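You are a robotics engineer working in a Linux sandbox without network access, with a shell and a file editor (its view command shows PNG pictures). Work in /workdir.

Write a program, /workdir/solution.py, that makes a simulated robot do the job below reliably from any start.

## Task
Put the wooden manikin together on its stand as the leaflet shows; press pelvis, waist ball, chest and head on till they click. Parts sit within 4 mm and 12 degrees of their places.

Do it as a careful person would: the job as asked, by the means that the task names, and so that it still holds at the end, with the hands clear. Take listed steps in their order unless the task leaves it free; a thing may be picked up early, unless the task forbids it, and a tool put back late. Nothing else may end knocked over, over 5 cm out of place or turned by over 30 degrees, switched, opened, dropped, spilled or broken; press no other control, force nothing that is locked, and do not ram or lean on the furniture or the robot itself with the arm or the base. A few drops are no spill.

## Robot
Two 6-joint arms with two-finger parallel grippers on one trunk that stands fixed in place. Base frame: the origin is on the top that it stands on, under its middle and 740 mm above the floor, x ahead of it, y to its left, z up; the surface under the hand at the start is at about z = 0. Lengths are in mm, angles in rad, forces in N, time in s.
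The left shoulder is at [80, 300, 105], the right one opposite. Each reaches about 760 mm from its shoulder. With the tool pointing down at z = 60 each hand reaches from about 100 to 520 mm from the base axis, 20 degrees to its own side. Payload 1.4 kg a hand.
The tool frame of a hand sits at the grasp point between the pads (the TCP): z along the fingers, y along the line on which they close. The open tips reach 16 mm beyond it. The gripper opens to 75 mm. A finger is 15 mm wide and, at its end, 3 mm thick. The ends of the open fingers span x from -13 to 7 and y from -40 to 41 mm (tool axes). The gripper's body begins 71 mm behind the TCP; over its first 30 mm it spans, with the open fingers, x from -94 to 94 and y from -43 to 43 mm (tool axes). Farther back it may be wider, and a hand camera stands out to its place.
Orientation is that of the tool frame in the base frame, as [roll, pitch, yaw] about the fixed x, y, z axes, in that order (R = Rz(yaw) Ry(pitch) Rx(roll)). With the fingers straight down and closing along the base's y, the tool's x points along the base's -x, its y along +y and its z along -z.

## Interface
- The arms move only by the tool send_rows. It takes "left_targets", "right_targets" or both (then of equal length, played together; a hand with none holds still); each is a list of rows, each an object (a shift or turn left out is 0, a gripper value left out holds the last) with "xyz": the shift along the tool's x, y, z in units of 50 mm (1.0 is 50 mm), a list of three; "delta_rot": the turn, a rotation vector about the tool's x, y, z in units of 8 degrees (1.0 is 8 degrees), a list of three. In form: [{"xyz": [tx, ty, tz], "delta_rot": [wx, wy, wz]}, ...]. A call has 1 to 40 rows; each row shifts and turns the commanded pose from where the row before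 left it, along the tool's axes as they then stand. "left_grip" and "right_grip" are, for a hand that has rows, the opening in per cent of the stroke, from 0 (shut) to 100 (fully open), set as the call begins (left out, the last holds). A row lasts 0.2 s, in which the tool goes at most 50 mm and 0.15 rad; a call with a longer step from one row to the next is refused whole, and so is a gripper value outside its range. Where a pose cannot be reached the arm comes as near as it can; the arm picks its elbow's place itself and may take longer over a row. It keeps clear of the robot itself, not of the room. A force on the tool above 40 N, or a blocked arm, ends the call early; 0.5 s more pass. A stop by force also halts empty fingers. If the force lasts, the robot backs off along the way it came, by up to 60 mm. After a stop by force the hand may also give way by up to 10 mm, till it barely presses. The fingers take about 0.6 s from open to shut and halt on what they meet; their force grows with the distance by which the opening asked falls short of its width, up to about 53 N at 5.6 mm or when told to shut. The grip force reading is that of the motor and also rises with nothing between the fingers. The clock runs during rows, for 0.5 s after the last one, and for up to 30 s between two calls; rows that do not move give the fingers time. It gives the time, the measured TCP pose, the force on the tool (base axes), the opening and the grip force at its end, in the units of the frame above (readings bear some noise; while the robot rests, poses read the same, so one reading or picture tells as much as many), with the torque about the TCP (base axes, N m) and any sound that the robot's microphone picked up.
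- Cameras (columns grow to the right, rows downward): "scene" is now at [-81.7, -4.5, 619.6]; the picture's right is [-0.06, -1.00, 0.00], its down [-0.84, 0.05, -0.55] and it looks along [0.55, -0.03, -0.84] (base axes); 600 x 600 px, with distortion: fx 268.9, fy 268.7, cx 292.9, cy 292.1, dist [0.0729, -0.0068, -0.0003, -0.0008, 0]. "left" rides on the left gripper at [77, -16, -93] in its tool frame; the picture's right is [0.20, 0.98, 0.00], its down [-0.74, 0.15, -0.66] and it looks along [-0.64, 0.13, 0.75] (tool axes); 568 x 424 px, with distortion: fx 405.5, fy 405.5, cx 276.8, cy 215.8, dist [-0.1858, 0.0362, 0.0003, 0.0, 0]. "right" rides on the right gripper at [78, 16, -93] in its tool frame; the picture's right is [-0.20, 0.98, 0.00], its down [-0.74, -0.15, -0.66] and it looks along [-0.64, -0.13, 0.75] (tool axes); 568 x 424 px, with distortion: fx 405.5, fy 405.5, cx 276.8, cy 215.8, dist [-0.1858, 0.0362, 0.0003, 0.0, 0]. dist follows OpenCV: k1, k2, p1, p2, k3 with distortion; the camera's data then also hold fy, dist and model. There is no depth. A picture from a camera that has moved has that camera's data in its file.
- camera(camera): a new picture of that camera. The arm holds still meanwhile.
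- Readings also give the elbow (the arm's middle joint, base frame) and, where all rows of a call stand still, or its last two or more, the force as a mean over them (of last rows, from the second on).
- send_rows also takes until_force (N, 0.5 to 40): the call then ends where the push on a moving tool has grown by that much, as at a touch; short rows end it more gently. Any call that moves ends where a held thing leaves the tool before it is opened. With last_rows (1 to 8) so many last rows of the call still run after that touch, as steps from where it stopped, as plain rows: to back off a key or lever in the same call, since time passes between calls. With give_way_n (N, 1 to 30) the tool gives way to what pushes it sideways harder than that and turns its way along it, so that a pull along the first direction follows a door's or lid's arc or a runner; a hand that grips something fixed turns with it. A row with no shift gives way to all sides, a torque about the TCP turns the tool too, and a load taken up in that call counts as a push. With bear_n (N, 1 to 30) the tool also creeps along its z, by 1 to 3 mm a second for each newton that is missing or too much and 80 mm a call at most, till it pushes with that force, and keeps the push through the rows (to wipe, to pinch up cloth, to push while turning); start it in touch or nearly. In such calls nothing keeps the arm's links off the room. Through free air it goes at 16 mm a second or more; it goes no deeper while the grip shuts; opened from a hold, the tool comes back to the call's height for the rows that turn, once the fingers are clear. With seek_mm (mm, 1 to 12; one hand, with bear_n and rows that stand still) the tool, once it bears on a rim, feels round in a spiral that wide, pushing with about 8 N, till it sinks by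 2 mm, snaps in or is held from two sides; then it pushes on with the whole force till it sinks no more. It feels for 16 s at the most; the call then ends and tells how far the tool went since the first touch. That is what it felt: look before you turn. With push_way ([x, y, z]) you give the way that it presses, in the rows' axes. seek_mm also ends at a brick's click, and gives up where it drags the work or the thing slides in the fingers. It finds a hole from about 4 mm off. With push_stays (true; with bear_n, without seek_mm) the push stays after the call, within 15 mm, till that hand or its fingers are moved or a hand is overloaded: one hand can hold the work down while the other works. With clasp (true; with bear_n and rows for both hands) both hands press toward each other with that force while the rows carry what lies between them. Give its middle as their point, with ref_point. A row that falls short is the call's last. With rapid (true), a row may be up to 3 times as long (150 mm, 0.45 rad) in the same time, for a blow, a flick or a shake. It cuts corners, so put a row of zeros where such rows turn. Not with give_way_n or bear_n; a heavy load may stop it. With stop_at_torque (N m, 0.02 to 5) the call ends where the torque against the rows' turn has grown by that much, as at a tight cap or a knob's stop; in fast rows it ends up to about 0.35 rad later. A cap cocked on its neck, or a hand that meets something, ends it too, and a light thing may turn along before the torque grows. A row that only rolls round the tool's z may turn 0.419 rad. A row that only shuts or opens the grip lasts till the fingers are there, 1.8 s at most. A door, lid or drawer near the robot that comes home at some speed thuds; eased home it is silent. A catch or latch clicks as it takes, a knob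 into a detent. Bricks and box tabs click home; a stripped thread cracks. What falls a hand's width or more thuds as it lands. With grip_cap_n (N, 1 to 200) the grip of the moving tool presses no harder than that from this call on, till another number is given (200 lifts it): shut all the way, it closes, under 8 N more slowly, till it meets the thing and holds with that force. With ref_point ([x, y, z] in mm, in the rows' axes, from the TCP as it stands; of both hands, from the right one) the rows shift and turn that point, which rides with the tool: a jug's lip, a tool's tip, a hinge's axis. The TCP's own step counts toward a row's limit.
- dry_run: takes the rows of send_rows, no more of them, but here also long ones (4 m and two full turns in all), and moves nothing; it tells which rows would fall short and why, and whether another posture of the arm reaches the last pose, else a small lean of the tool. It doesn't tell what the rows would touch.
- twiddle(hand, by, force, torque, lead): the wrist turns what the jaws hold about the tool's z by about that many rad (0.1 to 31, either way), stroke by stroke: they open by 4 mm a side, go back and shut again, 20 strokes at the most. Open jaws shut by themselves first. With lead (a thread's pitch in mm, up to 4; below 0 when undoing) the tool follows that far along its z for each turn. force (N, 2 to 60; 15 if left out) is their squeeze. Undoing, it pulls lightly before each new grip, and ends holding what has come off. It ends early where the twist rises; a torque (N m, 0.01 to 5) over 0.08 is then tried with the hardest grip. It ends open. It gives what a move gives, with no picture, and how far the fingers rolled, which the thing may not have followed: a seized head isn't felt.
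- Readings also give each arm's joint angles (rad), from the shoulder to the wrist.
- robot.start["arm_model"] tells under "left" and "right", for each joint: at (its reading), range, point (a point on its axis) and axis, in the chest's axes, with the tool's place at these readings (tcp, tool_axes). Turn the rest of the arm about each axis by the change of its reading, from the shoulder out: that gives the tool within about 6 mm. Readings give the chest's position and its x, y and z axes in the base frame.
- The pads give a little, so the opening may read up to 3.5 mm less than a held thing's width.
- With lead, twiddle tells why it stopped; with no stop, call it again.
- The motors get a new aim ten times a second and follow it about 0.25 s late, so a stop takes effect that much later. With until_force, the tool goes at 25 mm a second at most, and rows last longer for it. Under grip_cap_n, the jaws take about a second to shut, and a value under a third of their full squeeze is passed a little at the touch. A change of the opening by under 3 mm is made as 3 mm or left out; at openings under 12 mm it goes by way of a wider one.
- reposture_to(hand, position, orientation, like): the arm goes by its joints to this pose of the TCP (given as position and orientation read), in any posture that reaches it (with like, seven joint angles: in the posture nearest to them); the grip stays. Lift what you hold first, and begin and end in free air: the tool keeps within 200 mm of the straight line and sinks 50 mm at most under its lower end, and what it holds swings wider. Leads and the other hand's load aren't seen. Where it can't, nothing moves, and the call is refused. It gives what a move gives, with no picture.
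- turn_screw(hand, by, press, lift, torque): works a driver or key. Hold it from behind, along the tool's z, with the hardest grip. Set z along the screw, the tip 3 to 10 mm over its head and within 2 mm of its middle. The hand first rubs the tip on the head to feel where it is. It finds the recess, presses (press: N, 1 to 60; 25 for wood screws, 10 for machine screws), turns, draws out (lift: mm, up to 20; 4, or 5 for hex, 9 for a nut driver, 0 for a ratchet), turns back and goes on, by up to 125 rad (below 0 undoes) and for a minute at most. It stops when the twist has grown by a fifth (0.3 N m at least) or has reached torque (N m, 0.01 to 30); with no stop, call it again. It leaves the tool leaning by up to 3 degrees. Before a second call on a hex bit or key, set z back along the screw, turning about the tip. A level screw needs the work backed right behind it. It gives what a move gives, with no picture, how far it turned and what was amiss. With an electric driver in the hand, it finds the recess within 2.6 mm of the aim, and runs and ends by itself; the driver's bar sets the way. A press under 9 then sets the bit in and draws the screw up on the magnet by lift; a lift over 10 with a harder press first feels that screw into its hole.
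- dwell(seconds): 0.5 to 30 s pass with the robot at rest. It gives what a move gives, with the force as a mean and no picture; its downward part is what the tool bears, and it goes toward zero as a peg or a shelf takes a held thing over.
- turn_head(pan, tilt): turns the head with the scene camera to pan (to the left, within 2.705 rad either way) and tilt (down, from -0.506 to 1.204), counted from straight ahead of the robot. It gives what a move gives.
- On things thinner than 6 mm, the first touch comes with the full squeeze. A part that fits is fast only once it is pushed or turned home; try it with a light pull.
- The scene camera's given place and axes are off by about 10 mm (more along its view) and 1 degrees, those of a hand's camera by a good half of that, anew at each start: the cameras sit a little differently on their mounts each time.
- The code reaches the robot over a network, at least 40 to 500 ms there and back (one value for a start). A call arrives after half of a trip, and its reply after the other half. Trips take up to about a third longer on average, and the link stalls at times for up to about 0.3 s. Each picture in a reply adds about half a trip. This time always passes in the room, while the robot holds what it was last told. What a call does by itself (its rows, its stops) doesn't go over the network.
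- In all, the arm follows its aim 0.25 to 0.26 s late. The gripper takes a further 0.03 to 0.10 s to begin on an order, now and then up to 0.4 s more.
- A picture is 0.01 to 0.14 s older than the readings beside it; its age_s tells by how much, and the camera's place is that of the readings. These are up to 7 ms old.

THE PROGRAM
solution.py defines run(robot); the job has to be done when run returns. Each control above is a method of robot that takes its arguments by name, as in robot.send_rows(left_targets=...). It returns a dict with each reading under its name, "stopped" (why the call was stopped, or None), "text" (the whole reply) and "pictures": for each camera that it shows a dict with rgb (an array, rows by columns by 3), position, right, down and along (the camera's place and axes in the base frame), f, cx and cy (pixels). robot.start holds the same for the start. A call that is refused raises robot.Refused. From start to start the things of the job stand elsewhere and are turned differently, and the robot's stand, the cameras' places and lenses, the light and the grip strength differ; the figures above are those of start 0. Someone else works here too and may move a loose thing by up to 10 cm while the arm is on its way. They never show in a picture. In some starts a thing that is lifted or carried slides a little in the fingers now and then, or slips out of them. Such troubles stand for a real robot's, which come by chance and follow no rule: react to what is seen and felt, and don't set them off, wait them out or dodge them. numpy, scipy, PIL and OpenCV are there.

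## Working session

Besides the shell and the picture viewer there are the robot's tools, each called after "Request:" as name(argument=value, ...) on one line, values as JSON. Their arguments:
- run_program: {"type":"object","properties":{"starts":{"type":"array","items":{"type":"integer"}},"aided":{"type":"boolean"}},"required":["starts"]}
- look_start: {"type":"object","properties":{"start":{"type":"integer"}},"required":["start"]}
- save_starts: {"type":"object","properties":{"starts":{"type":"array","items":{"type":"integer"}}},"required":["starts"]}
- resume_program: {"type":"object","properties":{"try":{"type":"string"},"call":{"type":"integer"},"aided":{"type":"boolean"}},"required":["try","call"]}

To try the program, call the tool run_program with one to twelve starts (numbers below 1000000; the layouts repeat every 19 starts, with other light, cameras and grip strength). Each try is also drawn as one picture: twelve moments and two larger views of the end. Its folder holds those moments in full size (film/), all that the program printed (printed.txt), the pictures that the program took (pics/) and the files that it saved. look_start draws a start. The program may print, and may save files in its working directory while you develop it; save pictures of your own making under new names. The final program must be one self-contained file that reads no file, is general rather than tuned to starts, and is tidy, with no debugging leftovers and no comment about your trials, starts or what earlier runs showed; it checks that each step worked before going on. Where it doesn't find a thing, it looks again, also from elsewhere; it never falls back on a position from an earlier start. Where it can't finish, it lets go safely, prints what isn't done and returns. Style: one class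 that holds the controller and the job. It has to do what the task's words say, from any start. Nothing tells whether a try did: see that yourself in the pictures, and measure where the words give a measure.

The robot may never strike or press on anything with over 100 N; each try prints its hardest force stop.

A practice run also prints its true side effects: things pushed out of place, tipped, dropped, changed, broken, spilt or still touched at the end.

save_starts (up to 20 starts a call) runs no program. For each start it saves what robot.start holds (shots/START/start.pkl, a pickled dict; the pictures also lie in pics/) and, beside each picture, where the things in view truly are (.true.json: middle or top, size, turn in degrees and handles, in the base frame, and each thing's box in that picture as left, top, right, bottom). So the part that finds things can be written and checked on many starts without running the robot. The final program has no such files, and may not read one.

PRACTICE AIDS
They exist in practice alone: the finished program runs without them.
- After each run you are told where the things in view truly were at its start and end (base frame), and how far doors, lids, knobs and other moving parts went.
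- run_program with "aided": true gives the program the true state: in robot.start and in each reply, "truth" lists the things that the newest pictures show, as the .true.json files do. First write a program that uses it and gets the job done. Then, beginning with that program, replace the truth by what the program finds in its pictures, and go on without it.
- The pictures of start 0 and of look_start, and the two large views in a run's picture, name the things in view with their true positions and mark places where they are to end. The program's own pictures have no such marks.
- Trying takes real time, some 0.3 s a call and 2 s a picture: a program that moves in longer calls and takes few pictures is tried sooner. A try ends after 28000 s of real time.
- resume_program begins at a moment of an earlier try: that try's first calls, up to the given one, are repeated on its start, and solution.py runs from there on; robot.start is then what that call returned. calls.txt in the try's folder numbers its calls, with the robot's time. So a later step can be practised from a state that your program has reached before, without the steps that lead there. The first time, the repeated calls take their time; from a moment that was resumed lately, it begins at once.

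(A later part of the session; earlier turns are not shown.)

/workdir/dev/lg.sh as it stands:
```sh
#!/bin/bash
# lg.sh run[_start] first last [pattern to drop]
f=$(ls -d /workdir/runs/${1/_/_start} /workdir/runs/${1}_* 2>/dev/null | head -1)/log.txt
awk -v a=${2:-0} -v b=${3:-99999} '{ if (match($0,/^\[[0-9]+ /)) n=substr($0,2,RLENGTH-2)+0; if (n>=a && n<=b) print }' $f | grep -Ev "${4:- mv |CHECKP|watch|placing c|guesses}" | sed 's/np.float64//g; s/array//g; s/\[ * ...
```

```bash
cd /workdir/dev && W=210 ./lg.sh 039_54 448 560 'guesses|send|settle|glide|follow' | cut -c1-220 | head -130
```

```text
[448 1293s] search [324.51 159.26 0. ] 6
[448 1293s] seats []
[448 1294s] haunt chest 0.01 477
[448 1300s] blob [298.51 91.26] 6.98 chest 0.82 440
[448 1300s] CHECKPOINT 448 1007.7
[448 1301s] PLAN chest left fit 15 0.78 [306.65 126.81 25.01] 62.6 [-4.97 0. 42.52] [0.99 0. -0.1 ]
[449 1304s] mv l 1 {'left_grip': 100.0} at [270.5 322.5 166.1] lag [0.5 -0.4 -0.2] F [0.4, -0.2, 0.6] gap 74.8 0.0 
[450 1308s] mv r 22 at [304.2 -410.7 247.2] lag [-0.2 1.1 -0.6] F [1.5, -1.5, 3.6] gap 72.8 0.0 
[451 1310s] mv l 17 at [311.4 85.3 76.7] lag [-0.3 0.6 3.2] F [0.5, 1.0, 2.0] gap 74.8 0.1 
[452 1311s] recheck chest [0.16 -0.16 0.41 -0.56 0.45 -0.01] 0.84 166
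[453 1312s] mv l 3 at [310.9 85.5 55.9] lag [0.3 0.3 3.5] F [2.1, -0.5, 1.2] gap 74.8 0.0 
[454 1313s] mv l 4 at [310.2 85.9 37.1] lag [1. 0.5 2.6] F [0.2, 0.7, 0.9] gap 74.8 0.0 
[455 1313s] mv l 2 at [309.1 85.5 35.2] lag [0.9 0.9 2.6] F [-0.1, -0.2, 0.6] gap 74.8 0.0 
[456 1314s] close 0.81 205 [0.11 -0.72 -0.27 0.27 -0.35 0.03] [-0.25 -1.42 -1.28]
[457 1315s] mv l 1 {'left_grip': 0.0, 'grip_cap_n': 30.0} at [308.5 85.7 33.7] lag [0.3 1. 1.1] F [-1.7, 1.8, 0.5] gap 61.0 26.1 
[458 1317s] mv l 7 at [309. 83.8 57.6] lag [0.7 -0. -4.3] F [1.0, -0.4, -2.4] gap 61.0 26.6 
[459 1318s] in hand [-0.12 0.51 0.62 0.5 -0.07 0.06] 0.77 187
[459 1318s] CHECKPOINT 459 1032.5
[459 1318s] placing costs [0.29] 0.29
[459 1320s] watch 47 [2.29 2.41] [[-0.05 0.99 0.1 ]] [0.97 0.15 0.19]
[460 1333s] mv l 24 at [330.4 -84.4 304.5] lag [-0.7 2.5 -3.9] F [0.3, 1.3, -1.4] gap 61.0 27.1 
[461 1337s] mv r 24 at [347.1 -192.4 243.8] lag [-0. -1.9 -0.6] F [-1.3, 0.4, -1.0] gap 72.8 0.0 
[463 1339s] in hand [0.31 0.69 0.86 0.74 -0.52 0.99] 0.38 251 ((0.69), 98, ([0.2, -0.1, -0.1, -0. , -0. , -0.1]))
[463 1339s] miss [0.2 -3.97 -29.53 -1.94 -0.18 -1.05]
[464 1342s] mv l 10 at [330.9 -87.5 271.3] lag [-0. -1.1 -3.7] F [0.9, -3.0, 1.0] gap 61.0 26.3 
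[465 1344s] mv l 2 at [330.8 -87.2 271.7] lag [0.4 -1.1 -5.9] F [0.6, -2.9, -0.6] gap 61.0 26.8 
[466 1345s] mv l 2 at [330.3 -86.1 273.1] lag [0. -0.3 -6.9] F [-0.2, -0.2, -1.9] gap 61.0 25.6 
[468 1347s] in hand [0.11 0.01 -0.35 0.13 -0.45 1.08] 0.34 243 ((0.72), 165, ([0.7, -0.3, -0. , -0. , 0. , 0. ]))
[468 1347s] miss [1.13 -1.76 2.42 -1.05 0.3 -1.25]
[469 1349s] mv l 2 at [329.6 -88. 273.5] lag [-1.2 -1. -8.3] F [0.5, -0.2, -0.9] gap 61.0 26.9 
[470 1350s] mv l 2 at [331.4 -87.8 275.7] lag [-0.5 -1.2 -7.4] F [0.8, -0.3, -1.0] gap 61.0 26.0 
[472 1351s] in hand [-0.24 0.11 0.03 0.18 0.04 0.98] 0.36 256 ((0.69), 162, ([0.1, -0.4, 0.1, -0. , -0. , 0. ]))
[472 1351s] miss [0.42 -0.5 -0.19 -1.28 -0.33 -0.91]
[473 1352s] mv l 5 at [331.4 -87.6 275.6] lag [-0.8 -0.7 -4.6] F [-0.7, -1.2, 0.1] gap 61.0 26.6 
[473 1352s] down [-0.45 0.7 14.3 ] 0
[474 1354s] mv l 5 at [331.4 -87.5 272.8] lag [-1.1 -0.1 -4.4] F [0.4, -1.7, 0.0] gap 61.0 27.1 
[474 1354s] down [-0.42 0.76 11.5 ] 0
[475 1355s] mv l 5 at [331.8 -87.8 271.5] lag [-1. 0.1 -2.6] F [-0.4, -1.1, 0.7] gap 61.0 26.4 
[475 1355s] down [0.05 0.32 10.27] 0
[476 1357s] mv l 5 at [331.9 -87.8 269.5] lag [-0.9 0.4 -1.6] F [-0.5, -1.1, 1.1] gap 61.0 27.0 
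[476 1357s] down [0.17 0.29 8.27] 0
[477 1359s] mv l 5 at [332.1 -88.1 269.4] lag [-0.7 0.3 1.4] F [0.5, -1.2, 1.5] gap 61.0 26.2 
[477 1359s] down [0.43 -0.36 8.2 ] 1
[478 1362s] mv l 8 at [332.2 -88.2 266. ] lag [-0.3 -0.1 -0.6] F [0.4, -0.2, -0.1] gap 61.0 27.2 
[478 1362s] down [0.41 -0.38 4.74] 0
[479 1365s] mv l 6 at [332.2 -88.1 262. ] lag [-0.2 -0.4 0.6] F [0.3, -1.3, 0.3] gap 61.0 26.5 
[479 1365s] down [0.37 -0.38 0.74] 0
[481 1367s] in hand [0.02 0.18 0.31 0.38 -0.92 0.91] 0.3 204 ((0.64), 153, ([-0.4, 0. , -0.3, -0. , 0. , -0.2]))
[481 1367s] seated [0.62 -0.41 1.1 ]
[482 1371s] mv l 1 {'left_grip': 0.0, 'grip_cap_n': 200} at [332.5 -88. 262. ] lag [0.2 -0.2 0.6] F [-0.8, -1.0, 1.3] gap 60.2 50.9 
[482 1371s] press [0. 0. 0.] [0.3 0.02 1.06] [0.13, -2.65, 1.35] False
[483 1375s] mv l 7 at [332.3 -88.3 260.3] lag [2. -1. 25.4] F [-0.7, 0.3, 3.5] gap 60.2 50.6 
[483 1375s] press [0.15 0.01 4. ] [0.44 -0.39 1.17] [-0.28, 1.08, 3.88] False
[484 1378s] mv l 6 at [332. -88.2 259.7] lag [3.6 -3.7 44.3] F [-0.1, -0.2, 6.1] gap 60.5 53.3 
[484 1378s] press [0.22 -0.2 7. ] [0.09 -0.51 1.72] [-0.49, 3.01, 5.36] False
[485 1382s] mv l 6 at [332.1 -88.6 258.8] lag [5.7 -7.2 62.6] F [-1.0, -2.5, 10.4] gap 60.5 53.6 
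[485 1382s] press [0.04 -0.26 10. ] [0.4 -0.65 2.18] [-0.62, -2.52, 10.92] False
[486 1385s] mv l 6 at [331.5 -88.3 256.2] lag [8. -11.1 78.8] F [-1.2, 1.3, 12.2] gap 60.5 51.6 ['heard: snap']
[486 1385s] press [0.2 -0.33 13. ] [-0.2 -0.18 0.85] [-1.18, 1.73, 11.96] True
[487 1389s] mv l 9 at [332. -87.5 260.4] lag [-1. 0. -0.9] F [-1.5, 1.4, -1.5] gap 60.5 51.3 
[488 1391s] mv l 1 at [331.7 -87.4 260.7] lag [-0.5 -0.1 -3.7] F [-0.9, 2.6, -2.5] gap 60.2 50.2 
[489 1392s] mv l 1 {'left_grip': 91.6} at [331.7 -87.6 260.8] lag [-0.3 -0.2 -3.7] F [0.4, 1.8, -2.0] gap 68.2 0.0 
[490 1393s] mv l 8 at [294.5 -85.2 268.2] lag [1.4 -0.7 -4.7] F [0.1, -0.4, -0.6] gap 68.2 0.0 
[492 1394s] LEFT chest [-0.04 0.11 0.27 0.33 -0.04 0.84] 0.52 218 True
[492 1396s] seats []
[492 1396s] CHECKPOINT 492 1088.7
[492 1403s] PLAN arm left fit 9 2.24 [423.11 147.23 144.56] 18.6 [-0.83 27.17 3.86] [0.1 -0.8 -0.6]
[493 1407s] mv l 1 {'left_grip': 36.8} at [294.1 -83.7 271.6] lag [1.1 0.8 -1.3] F [0.7, 0.2, -1.6] gap 27.8 0.0 
[494 1412s] mv l 33 at [417.7 205.8 171.2] lag [-0.9 -0.4 -0.1] F [-3.0, -1.0, -1.2] gap 27.8 0.1 
[495 1413s] recheck arm [1.25 3.56 -0.54 3.08 2.41 0.24] 0.47 92
[496 1413s] mv l 2 at [422.2 193.6 161.9] lag [-0.6 1.2 1.5] F [4.7, 3.0, 2.1] gap 27.8 0.0 
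[497 1414s] mv l 4 at [424.5 178.7 149.9] lag [0.5 0.3 0.9] F [-2.8, 1.1, -1.0] gap 27.8 0.1 
[498 1415s] close 0.34 124 [0. 0. 0. 0. 0. 0.] [-0.65 -0.88 -0.99]
[499 1416s] mv l 1 {'left_grip': 0.0, 'grip_cap_n': 30.0} at [424.5 179.3 149.3] lag [0.5 1. 0.3] F [1.3, 0.7, 1.7] gap 17.2 26.0 
[500 1418s] mv l 6 at [423.6 179.5 167.1] lag [-0.1 1.5 -1.9] F [-1.5, 0.8, -1.6] gap 17.2 26.1 
[500 1418s] drawn [-0.95 0.21 17.81 0.02 0.07 -0.02]
[501 1419s] mv l 3 at [423.6 179.5 167.1] lag [-0.4 1.5 -1.9] F [0.1, 0.2, -1.4] gap 17.2 26.6 
[502 1419s] in hand [0.32 -0.81 -1.71 3.87 0.41 0.68] 0.36 102
[502 1419s] CHECKPOINT 502 1115.4
[502 1419s] placing costs [0.33 inf] 0.33
[502 1420s] watch 50 [3.45 3.49] [[0.91 0.15 -0.39]] [0.05 -1. 0.06]
[503 1426s] mv l 17 at [335.7 -33.4 322.1] lag [-1.1 2.4 0.3] F [-1.6, 0.9, -2.0] gap 17.2 26.0 
[504 1432s] mv r 36 at [287.3 -112. 310.9] lag [0.1 1. -1. ] F [0.6, -1.0, 0.4] gap 72.8 0.0 
[506 1433s] in hand [-1.22 -3.19 3.99 -8.2 -2.19 -1.23] 0.72 260 ((0.64), 345, ([-0.8, -0.1, -0.1, 0. , -0.2, -0.1]))
[506 1433s] miss [0.42 -0.07 -35.67 8.22 1.64 1.21]
[507 1435s] mv l 9 at [335.4 -31.4 292.8] lag [-0.7 1.8 1.6] F [-1.8, 1.8, -3.0] gap 17.2 26.1 
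[508 1436s] mv l 2 at [335.1 -32.1 292.6] lag [-1.1 2.7 2.6] F [0.6, 0.2, 0.2] gap 17.2 26.1 
[509 1437s] mv l 2 at [335.9 -33.4 289.7] lag [-0.6 2.5 0.7] F [-1.0, 1.1, -1.7] gap 17.2 26.7 
[511 1440s] in hand [0.8 -1.39 -0.03 -0.11 -0.12 0.79] 0.56 241 ((0.67), 359, ([-0.7, -1.4, 0.1, 0.1, -0. , -0.3]))
[511 1440s] miss [-0.99 -0.48 1.63 0.32 -0.21 -1.04]
[512 1444s] mv l 5 at [336.4 -34.1 285.4] lag [0.5 2.1 -0.6] F [1.5, 1.5, 0.0] gap 17.0 30.9 
[512 1444s] down [1.46 -0.22 8.18] 0
[513 1447s] mv l 5 at [336.1 -33.9 284.8] lag [1.2 2.2 1.9] F [3.0, 0.0, 3.9] gap 17.0 31.6 
[513 1447s] down [1.25 -0.05 7.66] 1
[514 1452s] mv l 8 at [335.2 -33.7 280.1] lag [1.1 2.4 5.4] F [1.7, 0.9, 2.9] gap 17.0 30.3 
[514 1452s] down [0.47 0.19 3.24] 0
[515 1456s] mv l 5 at [335.1 -33.7 279.7] lag [1.3 2.6 8.7] F [2.1, -0.1, 4.9] gap 17.0 31.0 
[515 1456s] down [0.38 0.15 3.02] 1
[516 1460s] mv l 8 at [335.1 -33.6 279.2] lag [1.7 2.9 11.8] F [1.2, 0.3, 3.7] gap 17.0 31.3 
[516 1460s] down [0.39 0.21 2.75] 2
[517 1466s] mv l 10 at [335. -33.5 278.3] lag [1.7 3. 14.1] F [-1.1, 2.7, 2.6] gap 16.8 31.0 
[517 1466s] down [0.31 0.26 2.05] 3
[518 1472s] mv l 13 at [334.9 -33.7 278.2] lag [1.8 3. 17. ] F [1.0, 2.2, 6.2] gap 16.8 31.0 
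[518 1472s] down [0.29 0.02 2.14] 4
[520 1476s] in hand [0.01 0.74 2.63 -6.49 2.37 -0.66] 0.56 210 ((0.67), 338, ([-0.7, -0.4, -0.7, 0.1, 0.1, 0.7]))
[520 1476s] seated [0.69 1.14 5.57]
[521 1491s] mv l 30 at [336.4 -34.6 294. ] lag [0.6 1.8 -1.1] F [-1.6, 1.4, -2.3] gap 16.8 31.1 
[523 1493s] in hand [3.38 0.48 -1.49 -0.89 1.77 0.48] 0.54 246 ((0.68), 378, ([0.1, -0.1, -0.1, 0.1, 0.1, 0.2]))
[523 1493s] miss [-5.62 -0.73 -3.87 7.47 -3.75 -0.58]
[524 1496s] mv l 8 at [331.8 -36.1 292. ] lag [0. 2.1 -0. ] F [-2.5, 2.2, -3.9] gap 16.8 30.3 
[525 1496s] mv l 2 at [331.6 -36.5 292.9] lag [0.6 1.6 -0.5] F [-1.1, 1.3, -2.4] gap 16.8 30.9 
[526 1497s] mv l 2 at [330.8 -36.5 294.4] lag [0.4 1.3 0. ] F [0.4, 0.1, -0.3] gap 16.8 30.5 
[528 1499s] in hand [-0.78 -0.54 -0. -0.02 -0.16 -0.05] 0.49 240 ((0.7), 354, ([-0.4, -0.2, 0. , 0. , 0.2, -0.4]))
[528 1499s] miss [0.87 1.08 -0.37 0.43 0.37 -0.44]
[529 1501s] mv l 5 at [331.1 -36.6 289.1] lag [0. 0.5 -2.2] F [1.0, -1.0, 2.9] gap 16.8 30.5 
[529 1501s] down [-0.58 -1.08 9.15] 0
[530 1504s] mv l 5 at [331.1 -36.2 288.9] lag [0.1 0.7 0.7] F [1.4, -1.0, 1.4] gap 16.8 30.7 
[530 1504s] down [-0.6 -0.69 9.12] 1
[531 1506s] mv l 8 at [331.3 -36.3 288.6] lag [0.1 0.2 1.9] F [0.4, 0.5, 0.0] gap 16.8 30.7 
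[531 1506s] down [-0.38 -0.87 8.91] 2
[532 1510s] mv l 10 at [331.2 -35.9 285.3] lag [-0.2 0.1 0.1] F [-5.3, 4.8, -7.8] gap 17.0 30.8 
[532 1510s] down [-0.49 -0.47 5.53] 0
[533 1514s] mv l 7 at [331.4 -35.5 284.4] lag [-0.1 0.4 5.3] F [1.2, -0.3, 3.9] gap 16.8 30.8 
[533 1514s] down [-0.35 -0.07 4.87] 1
[534 1518s] mv l 8 at [331.7 -35.2 283.8] lag [-0.1 0.6 10.1] F [1.3, -0.9, 5.1] gap 16.8 30.9 
[534 1518s] down [0.05 0.07 4.78] 2
[535 1523s] mv l 10 at [331.3 -35.5 283.6] lag [-0.7 0.3 15.2] F [-2.2, 1.2, 1.5] gap 16.8 30.3 
[535 1523s] down [-0.32 -0.23 5.03] 3
[536 1529s] mv l 13 at [330.7 -35.8 283.4] lag [-1.4 -0. 20.6] F [2.8, -1.6, 10.5] gap 16.8 30.2 
[536 1529s] down [-1. -0.69 5.23] 4
```

```bash
cd /workdir/dev && cat src/70_planning.py
```

```text
    # ------------------------------------------------------------ planning

    def seat_pose(self, seat):
        return self.figure.pose @ seat_on_stand(seat)

    def pose_costs(self, hand, tools, gaps, manner, balls=None):
        """What it costs to take or leave something at each of some tool poses; infinite where that cannot be done.

        Without balls only the table and the arm's reach are minded. A hand that already holds a part
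        makes do with less room.
        """
        holds = self.arms[hand].held is not None
        slack, costs = max(manner.slack, 4.0 * holds), np.full(len(tools), np.inf)
        keep = np.nonzero(tools[:, 2, 2] < 0.35 + slack / 20)[0]
        keep = keep[joint_room(solve_joints(hand, tools[keep])) > 0]
        heights = self.headroom(hand, tools[keep], gaps[keep]) + slack / 4 + 3.5 * holds
        keep, heights = keep[heights > 0.4], heights[heights > 0.4]
        if not len(keep):
            return costs
        stages = [tools[keep] @ shift(UP * -manner.standoff * share) for share in (0, 0.5, 1)]
        stages.append(shift(UP * manner.rise) @ tools[keep] @ shift(UP * -manner.back))
        joints = np.array([self.joints_for(hand, stage) for stage in stages]).reshape(4, -1, 6)
        ease, room = (joint_room(joints) + np.c_[[0, 0.03, 0.1, 0]]).min(0), np.full(len(keep), AMPLE_ROOM)
        balls = None if balls is None else np.r_[balls, self.link_cover(OTHER[hand], PARK)]
        for stage, stricter in zip(joints, (0, 0, slack * 0.8, 0)) if balls is not None else ():
            alive = (ease > 0.06 - slack / 100) & (room > 1.5 - slack)
            if alive.any():
                room[alive] = np.minimum(room[alive], self.clearance(hand, stage[alive], gaps[keep][alive], balls) - stricter)
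        costs[keep] = np.where((ease > 0.06 - slack / 100) & (room > 1.5 - slack), 1.5 * (1 - ease / 0.35).clip(0) ** 2
                               + 3 * (1 - room / 9).clip(0) ** 2 + (2 - heights).clip(0), np.inf)
        for tried in self.arms[hand].tried:
            costs[keep] += 2 * np.exp(-(np.nan_to_num(joint_span(joints[0], tried)) / 120) ** 2)
        return costs

    def grasp_costs(self, hand, kind, pose, manner, wanted=True, balls=None, grasps=None):
        """The cost of each grasp with a part at a pose, for each of the part's spins."""
        grasps = grasps or kind.grasps
        costs = np.full((len(grasps.poses), len(kind.spins)), np.inf)
        i, j = np.nonzero(np.broadcast_to(wanted & (grasps.fit | (manner is not FITTING)), costs.shape[::-1]).T)
        tools = (pose @ kind.spins)[j] @ grasps.poses[i]
        costs[i, j] = self.pose_costs(hand, tools, opening(grasps.widths[i], manner), manner, balls)
        if manner is FITTING:
            pixels = project(self.mount(hand), (inverse(tools) @ pose)[:, :3, 3])[0]
            steepness = unit((pose - tools @ self.mount(hand))[:, :3, 3])[:, 2]
            costs[i, j] += 5 * steepness ** 2 + (np.abs(pixels - CENTRE) > 0.7 * CENTRE).any(1)
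        else:
            costs[i, j] += 0.6 * (1 + tools[:, 2, 2])
        return costs

    def taking_costs(self, thing, manner):
        """For each hand, what it costs to take a thing with each grasp and spin."""
        balls = self.obstacles(thing)
        grasps = thing.kind.grasps
        return {hand: self.grasp_costs(hand, thing.kind, thing.pose, manner, grasps.fit | self.on_table(thing), balls)
                - grasps.worth[:, None] for hand in HANDS}

    def fitting_costs(self, thing, goals):
        """For each hand, what it costs to fit a part at the best of some goals with each grasp."""
        balls = self.obstacles(thing)
        return {hand: np.min([self.grasp_costs(hand, thing.kind, goal, FITTING, balls=balls).min(1) for goal in goals], 0)
                for hand in HANDS if goals}

    def plan_direct(self, thing, taking, onward, purpose):
        """The cheapest grasp for a thing, given what each costs to take and to go on with."""
        kind, totals = thing.kind, np.array([taking[hand] + onward[hand][:, None] for hand in HANDS])
        side, number, spin = np.unravel_index(totals.argmin(), totals.shape)
        return Record(cost=totals.min(), hand=HANDS[side], thing=thing, purpose=purpose, width=kind.grasps.widths[number],
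                      grasp=kind.spins[spin] @ kind.grasps.poses[number])

    def plan_stopover(self, thing, taking, fitting):
        """The cheapest grasp with which to put a thing down more handily."""
        balls, (poses, costs) = self.obstacles(thing), self.stopovers(thing, fitting)
        onward = {hand: np.full(len(taking[hand]), np.inf) for hand in HANDS}
        costs, best = costs + STOPOVER_COST + 2 * thing.stopovers, np.inf
        for k, hand in product(costs.argsort(), HANDS):
            wanted = taking[hand].min(1) + costs[k] < best - 0.5
            if wanted.any():
                wanted[(taking[hand].min(1) + self.grasp_costs(hand, thing.kind, poses[k], LEAVING, wanted).min(1))
                       .argsort()[200 // len(thing.kind.spins):]] = False
                leaving = self.grasp_costs(hand, thing.kind, poses[k], LEAVING, wanted, balls).min(1) + costs[k]
                if (taking[hand].min(1) + leaving).min() < best: thing.goal = poses[k]  #D
                onward[hand] = np.minimum(onward[hand], leaving)
                best = min(best, (taking[hand].min(1) + leaving).min())
        return self.plan_direct(thing, taking, onward, "put down")

    def plan_handover(self, thing, giver, grasps, widths, costs, fitting):
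        """How a hand that holds a part with one of some grasps can pass it to the other hand for fitting.

        Gives the giving hand's plan, with its joint readings at the meeting and the other hand's plan.
        """
        kind, taker, best = thing.kind, OTHER[giver], Record(cost=np.inf)
        onward = np.where(kind.grasps.widths > THIN, fitting[taker] - kind.grasps.worth, np.inf)
        if not np.isfinite(costs).any() or not np.isfinite(onward).any():
            return best
        i, j = (self.chance.choice(len(each), 3000, p=softmax(-each / 1.5)) for each in (costs, onward))
        takes = self.chance.choice(kind.spins, 3000) @ kind.grasps.poses[j]
        relative, totals = inverse(grasps[i]) @ takes, costs[i] + onward[j] + HANDOVER_COST
        pairs = np.nonzero(relative[:, 2, 2] < 0.1)[0][:500]
        rooms = np.array([hands_room(giver, relative[k], widths[i[k]], kind.grasps.widths[j[k]]) for k in pairs])
        totals[pairs] += 3 * (1 - rooms / 10).clip(0) ** 2
        pairs = pairs[rooms > 2]
        tools = make_pose(Rotation.random(12000, self.chance).as_matrix(), self.chance.uniform(MEETING_LOW, MEETING_HIGH, (12000, 3)))
        tools = tools[joint_room(solve_joints(giver, tools)) > 0.25]
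        balls = self.obstacles(thing)
        for k in pairs[totals[pairs].argsort()][:60]:
            if totals[k] > best.cost:
                break
            ease = joint_room(solve_joints(taker, tools @ relative[k]))
            for tool in tools[(-ease).argsort()[:min(8, (ease > 0.2).sum())]]:
                giving = self.joints_for(giver, tool @ shift(np.outer([0, -MEETING.standoff], UP)))
                taking = self.joints_for(taker, tool @ relative[k] @ shift(np.outer([0, -MEETING.standoff], UP)))
                if (joint_room(np.r_[giving, taking]).min() > 0.15
                        and self.clearance(giver, giving, OPEN_GAP, balls, carry(inverse(grasps[i[k]]), kind.rough_skin)).min() > 10
                        and self.clearance(taker, taking, OPEN_GAP, balls).min() > 10
                        and self.clearance(taker, taking[1:], OPEN_GAP, self.arm_cover(giver, giving[0])).min() > 2):
                    best = Record(cost=totals[k], hand=giver, thing=thing, purpose="hand over", width=widths[i[k]],
                                  grasp=grasps[i[k]], joints=giving[0],
                                  then=Record(hand=taker, thing=thing, purpose="fit", manner=MEETING,
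                                              width=kind.grasps.widths[j[k]], grasp=takes[k]))
                    break
        return best

    def plan_part(self, thing, goals, tight):
        """The cheapest way to begin taking a loose part to one of some goals, or else just to a free spot."""
        manner = ((UNHOOKING, PRISING), (PICKING, SQUEEZING))[int(self.on_table(thing))][tight]
        kind, taking = thing.kind, self.taking_costs(thing, manner)
        if not np.isfinite([*taking.values()]).any():
            return Record(cost=np.inf)
        fitting = self.fitting_costs(thing, goals)
        plans = [self.plan_direct(thing, taking, fitting, "fit")] if goals else []
        if not plans or plans[0].cost > STOPOVER_COST + 2:
            plans.append(self.plan_stopover(thing, taking, fitting))
        if goals and min(plan.cost for plan in plans) > HANDOVER_COST + 2:
            grasps = (kind.spins @ kind.grasps.poses[:, None]).reshape(-1, 4, 4)
            plans += [self.plan_handover(thing, hand, grasps, kind.grasps.widths.repeat(len(kind.spins)), taking[hand].ravel(), fitting)
                      for hand in HANDS]
        return Record(**vars(min(plans, key=lambda plan: plan.cost)), manner=manner)

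    def free_spots(self, thing):
        """Places on the table with room round them, before the stand and to either side of it."""
        places = np.mgrid[130:430:10, -270:230:10].reshape(2, -1).T
        balls = self.obstacles(thing)
        balls = balls[balls[:, 2] < 120]
        distance, nearest = cKDTree(balls[:, :2]).query(places)
        on_edge = self.floor(places, 45) != self.floor(places, -45)
        room = np.minimum(distance - balls[nearest, 3], 85) - 100 * on_edge
        spots = np.array([places[(room - 0.2 * np.linalg.norm(places - wish, axis=1)).argmax()]
                          for wish in ((190, 0), (300, 140), (300, -170))])
        return np.c_[spots, self.floor(spots)]

    def retaking_cost(self, kind, pose, onward, balls):
        """The least cost of taking a part anew from a pose, given what it costs each hand to go on with each grasp."""
        least = UNKNOWN_COST + self.chance.random()
        for hand in onward:
            costs = onward[hand] - kind.grasps.worth
            rough = costs + self.grasp_costs(hand, kind, pose, PICKING, costs < least).min(1)
            wanted = rough < np.sort(rough)[60 // len(kind.spins) + 3:].min(initial=least)
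            least = min(least, (costs + self.grasp_costs(hand, kind, pose, PICKING, wanted, balls).min(1)).min())
        return least

    def stopovers(self, thing, fitting):
        """Poses in which a part could be put down to be taken anew, and what it costs to go on from each.

        From each it is to go to its seat, or else to stand better. A foot may be left leaning, for it
        settles on its sole.
        """
        kind, balls, spots = thing.kind, self.obstacles(thing), self.free_spots(thing)
        poses, costs, onward = [], [], dict(fitting if thing.pose[2, 2] < 0.97 else {})
        for spot, rotation in product(spots, headings(kind, np.eye(3), 18) if kind is not ARM else ()):
            cost = self.retaking_cost(kind, resting(kind, rotation, spot), fitting, balls)
            for lean in (0, 0.42, -0.42) if kind is FOOT else (0,):
                poses.append(resting(kind, rotation @ about(0, lean), spot))
                costs.append(cost + 2 * abs(lean))
        costs = [min(cost, min(costs) + STOPOVER_COST + 2 + cost / 10) for cost in costs]
        for hand, (pose, cost) in product(onward, zip(poses, costs)):
            leaving = self.grasp_costs(hand, kind, pose, LEAVING, kind.grasps.fit).min(1)
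            onward[hand] = np.minimum(onward[hand], leaving + cost + STOPOVER_COST)
        for spot, rest in product(spots, kind.rests):
            for rotation in headings(kind, rest, 12) if rest[2, 2] < 0.99 else ():
                poses.append(resting(kind, rotation, spot))
                costs.append(self.retaking_cost(kind, poses[-1], onward, balls) + 2 * (1 - rest[2, 2]))
        return poses, np.array(costs)

    def last_resorts(self, hand):
        """Poses just over free spots that the held part gets into with the fingers pointing down."""
        arm = self.arms[hand]
        spots = self.free_spots(arm.held)[:, None] + UP * CRUISING_HEIGHT
        tools = make_pose(about(2, np.arange(12) * np.pi / 6) @ about(1, np.pi), spots).reshape(-1, 4, 4)
        tools[:, 2, 3] -= self.headroom(hand, tools, self.gap(hand), self.load(hand)) - 2
        return tools @ arm.grasp

    def plan_placing(self, hand, goals, manner, extras=0.0):
        """Which of some poses suits the held part as it lies in the fingers: its number, spun form and cost, or None."""
        arm = self.arms[hand]
        kind, balls = arm.held.kind, self.obstacles()
        grasps = Record(poses=inverse(arm.grasp)[None], widths=np.array([self.gap(hand) + 1.5]), fit=True)
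        costs = np.array([self.grasp_costs(hand, kind, goal, manner, balls=balls, grasps=grasps)[0] for goal in goals])
        costs += np.reshape(extras, (-1, 1))
        number, spin = np.unravel_index(costs.argmin(), costs.shape)
        log('placing costs',costs.min(1)[:4],costs.min())  #D
        return Record(number=number, pose=goals[number] @ kind.spins[spin], cost=costs.min()) if np.isfinite(costs.min()) else None

    def camera_posts(self, hand, point, dips, distances, count):
        """Random joint readings at which a hand's camera looks at a point, with the camera's places."""
        heading, roll, nod, shake, dip, distance = self.chance.uniform(
            *zip((0, 2 * np.pi), (0, 2 * np.pi), (-0.33, 0.05), (-0.25, 0.25), dips, distances), (count, 6)).T
        rotations = about(2, heading) @ about(1, np.pi / 2 + dip) @ about(2, roll)
        eyes = point - rotations[..., 2] * distance[:, None]
        tools = make_pose(rotations @ about(0, nod) @ about(1, shake), eyes) @ inverse(self.mount(hand))
        keep = np.nonzero(joint_room(solve_joints(hand, tools)) > 0.14)[0]
        keep = keep[self.headroom(hand, tools[keep], OPEN_GAP, self.load(hand)) > 20]
        return self.joints_for(hand, tools[keep]), eyes[keep]

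    def best_posts(self, hand, point, joints, eyes, costs, balls, screens):
        """Of some posts for a camera, the cheap ones that have room and a clear sight of a point: their numbers and costs."""
        keep = costs.argsort()[:1500]
        keep = keep[self.clearance(hand, joints[keep], OPEN_GAP, balls, self.load(hand)) >= AMPLE_ROOM][:50] if len(keep) else keep
        screens = screens + [(piece, thing.pose, 2.0, thing) for thing in self.things for piece in thing.kind.pieces
                             if thing.pose is not None and not self.holder(thing)
                             and np.linalg.norm((carry(thing.pose, piece.middle) - point)[:2]) > 27]
        marks = point + np.array(list(product((-10, 10), (-14, 14), (-8, 2, 14))))
        for k in keep:
            own_hand = hand_screens(hand, self.links(hand, joints[k])[-1], OPEN_GAP)
            costs[k] += 5 * np.any([hidden_by(piece, carry(inverse(pose), eyes[k]), carry(inverse(pose), marks), margin)
                                    for piece, pose, margin, _ in screens + own_hand], 0).mean()
        return keep[costs[keep].argsort()]

    def plan_watching(self, hand, point, working, dip):
        """Joint readings, best first, from which a hand's camera sees a point across the other camera's view.

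        The other arm is to go through some joint readings, and does its fine work between the first two.
        """
        joints, eyes = self.camera_posts(hand, point, (-0.25, 1.0), (170, 300), 40000)
        other, ways = OTHER[hand], unit(point - eyes)
        other_tool = self.links(other, (working[0] + 2 * working[1]) / 3)[-1]
        other_way = unit(point - (other_tool @ self.mount(other))[:3, 3])
        costs = (3 * (ways @ other_way) ** 2 + 3 * (ways[:, 2] + dip) ** 2 + np.linalg.norm(point - eyes, axis=1) / 120
                 + joint_span(joints, self.joints(hand)) / 1500)
        balls = np.concatenate([self.obstacles(), *(self.arm_cover(other, stage, 25) for stage in working)])
        keep = self.best_posts(hand, point, joints, eyes, costs, balls, hand_screens(other, other_tool, self.gap(other), PALM))
        log('watch',len(keep),costs[keep][:2],ways[keep[:1]],other_way)  #D
        return joints[keep]

    def plan_viewing(self, point, views):
        """A hand and joint readings for one more view of a point from above, unlike the views that there are."""
        offers = []
        for hand in HANDS:
            joints, eyes = self.camera_posts(hand, point, (0.6, 1.45), (270, 380), 6000)
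            costs = (joint_span(joints, self.joints(hand)) / 1200 + (self.arms[hand].held is not None)
                     + (1 - self.headroom(hand, self.links(hand, joints)[-1], OPEN_GAP) / CRUISING_HEIGHT).clip(0) * 5)
            for view in views:
                costs += 3 * np.exp(-(angle_between(eyes - point, view.pose[:3, 3] - point) / 0.5) ** 2)
            offers += [(costs[k], hand, joints[k]) for k in self.best_posts(hand, point, joints, eyes, costs, self.obstacles(), [])[:1]]
        if not offers:
            raise Setback("no camera gets a view")
        return min(offers, key=lambda offer: offer[0])[1:]
```

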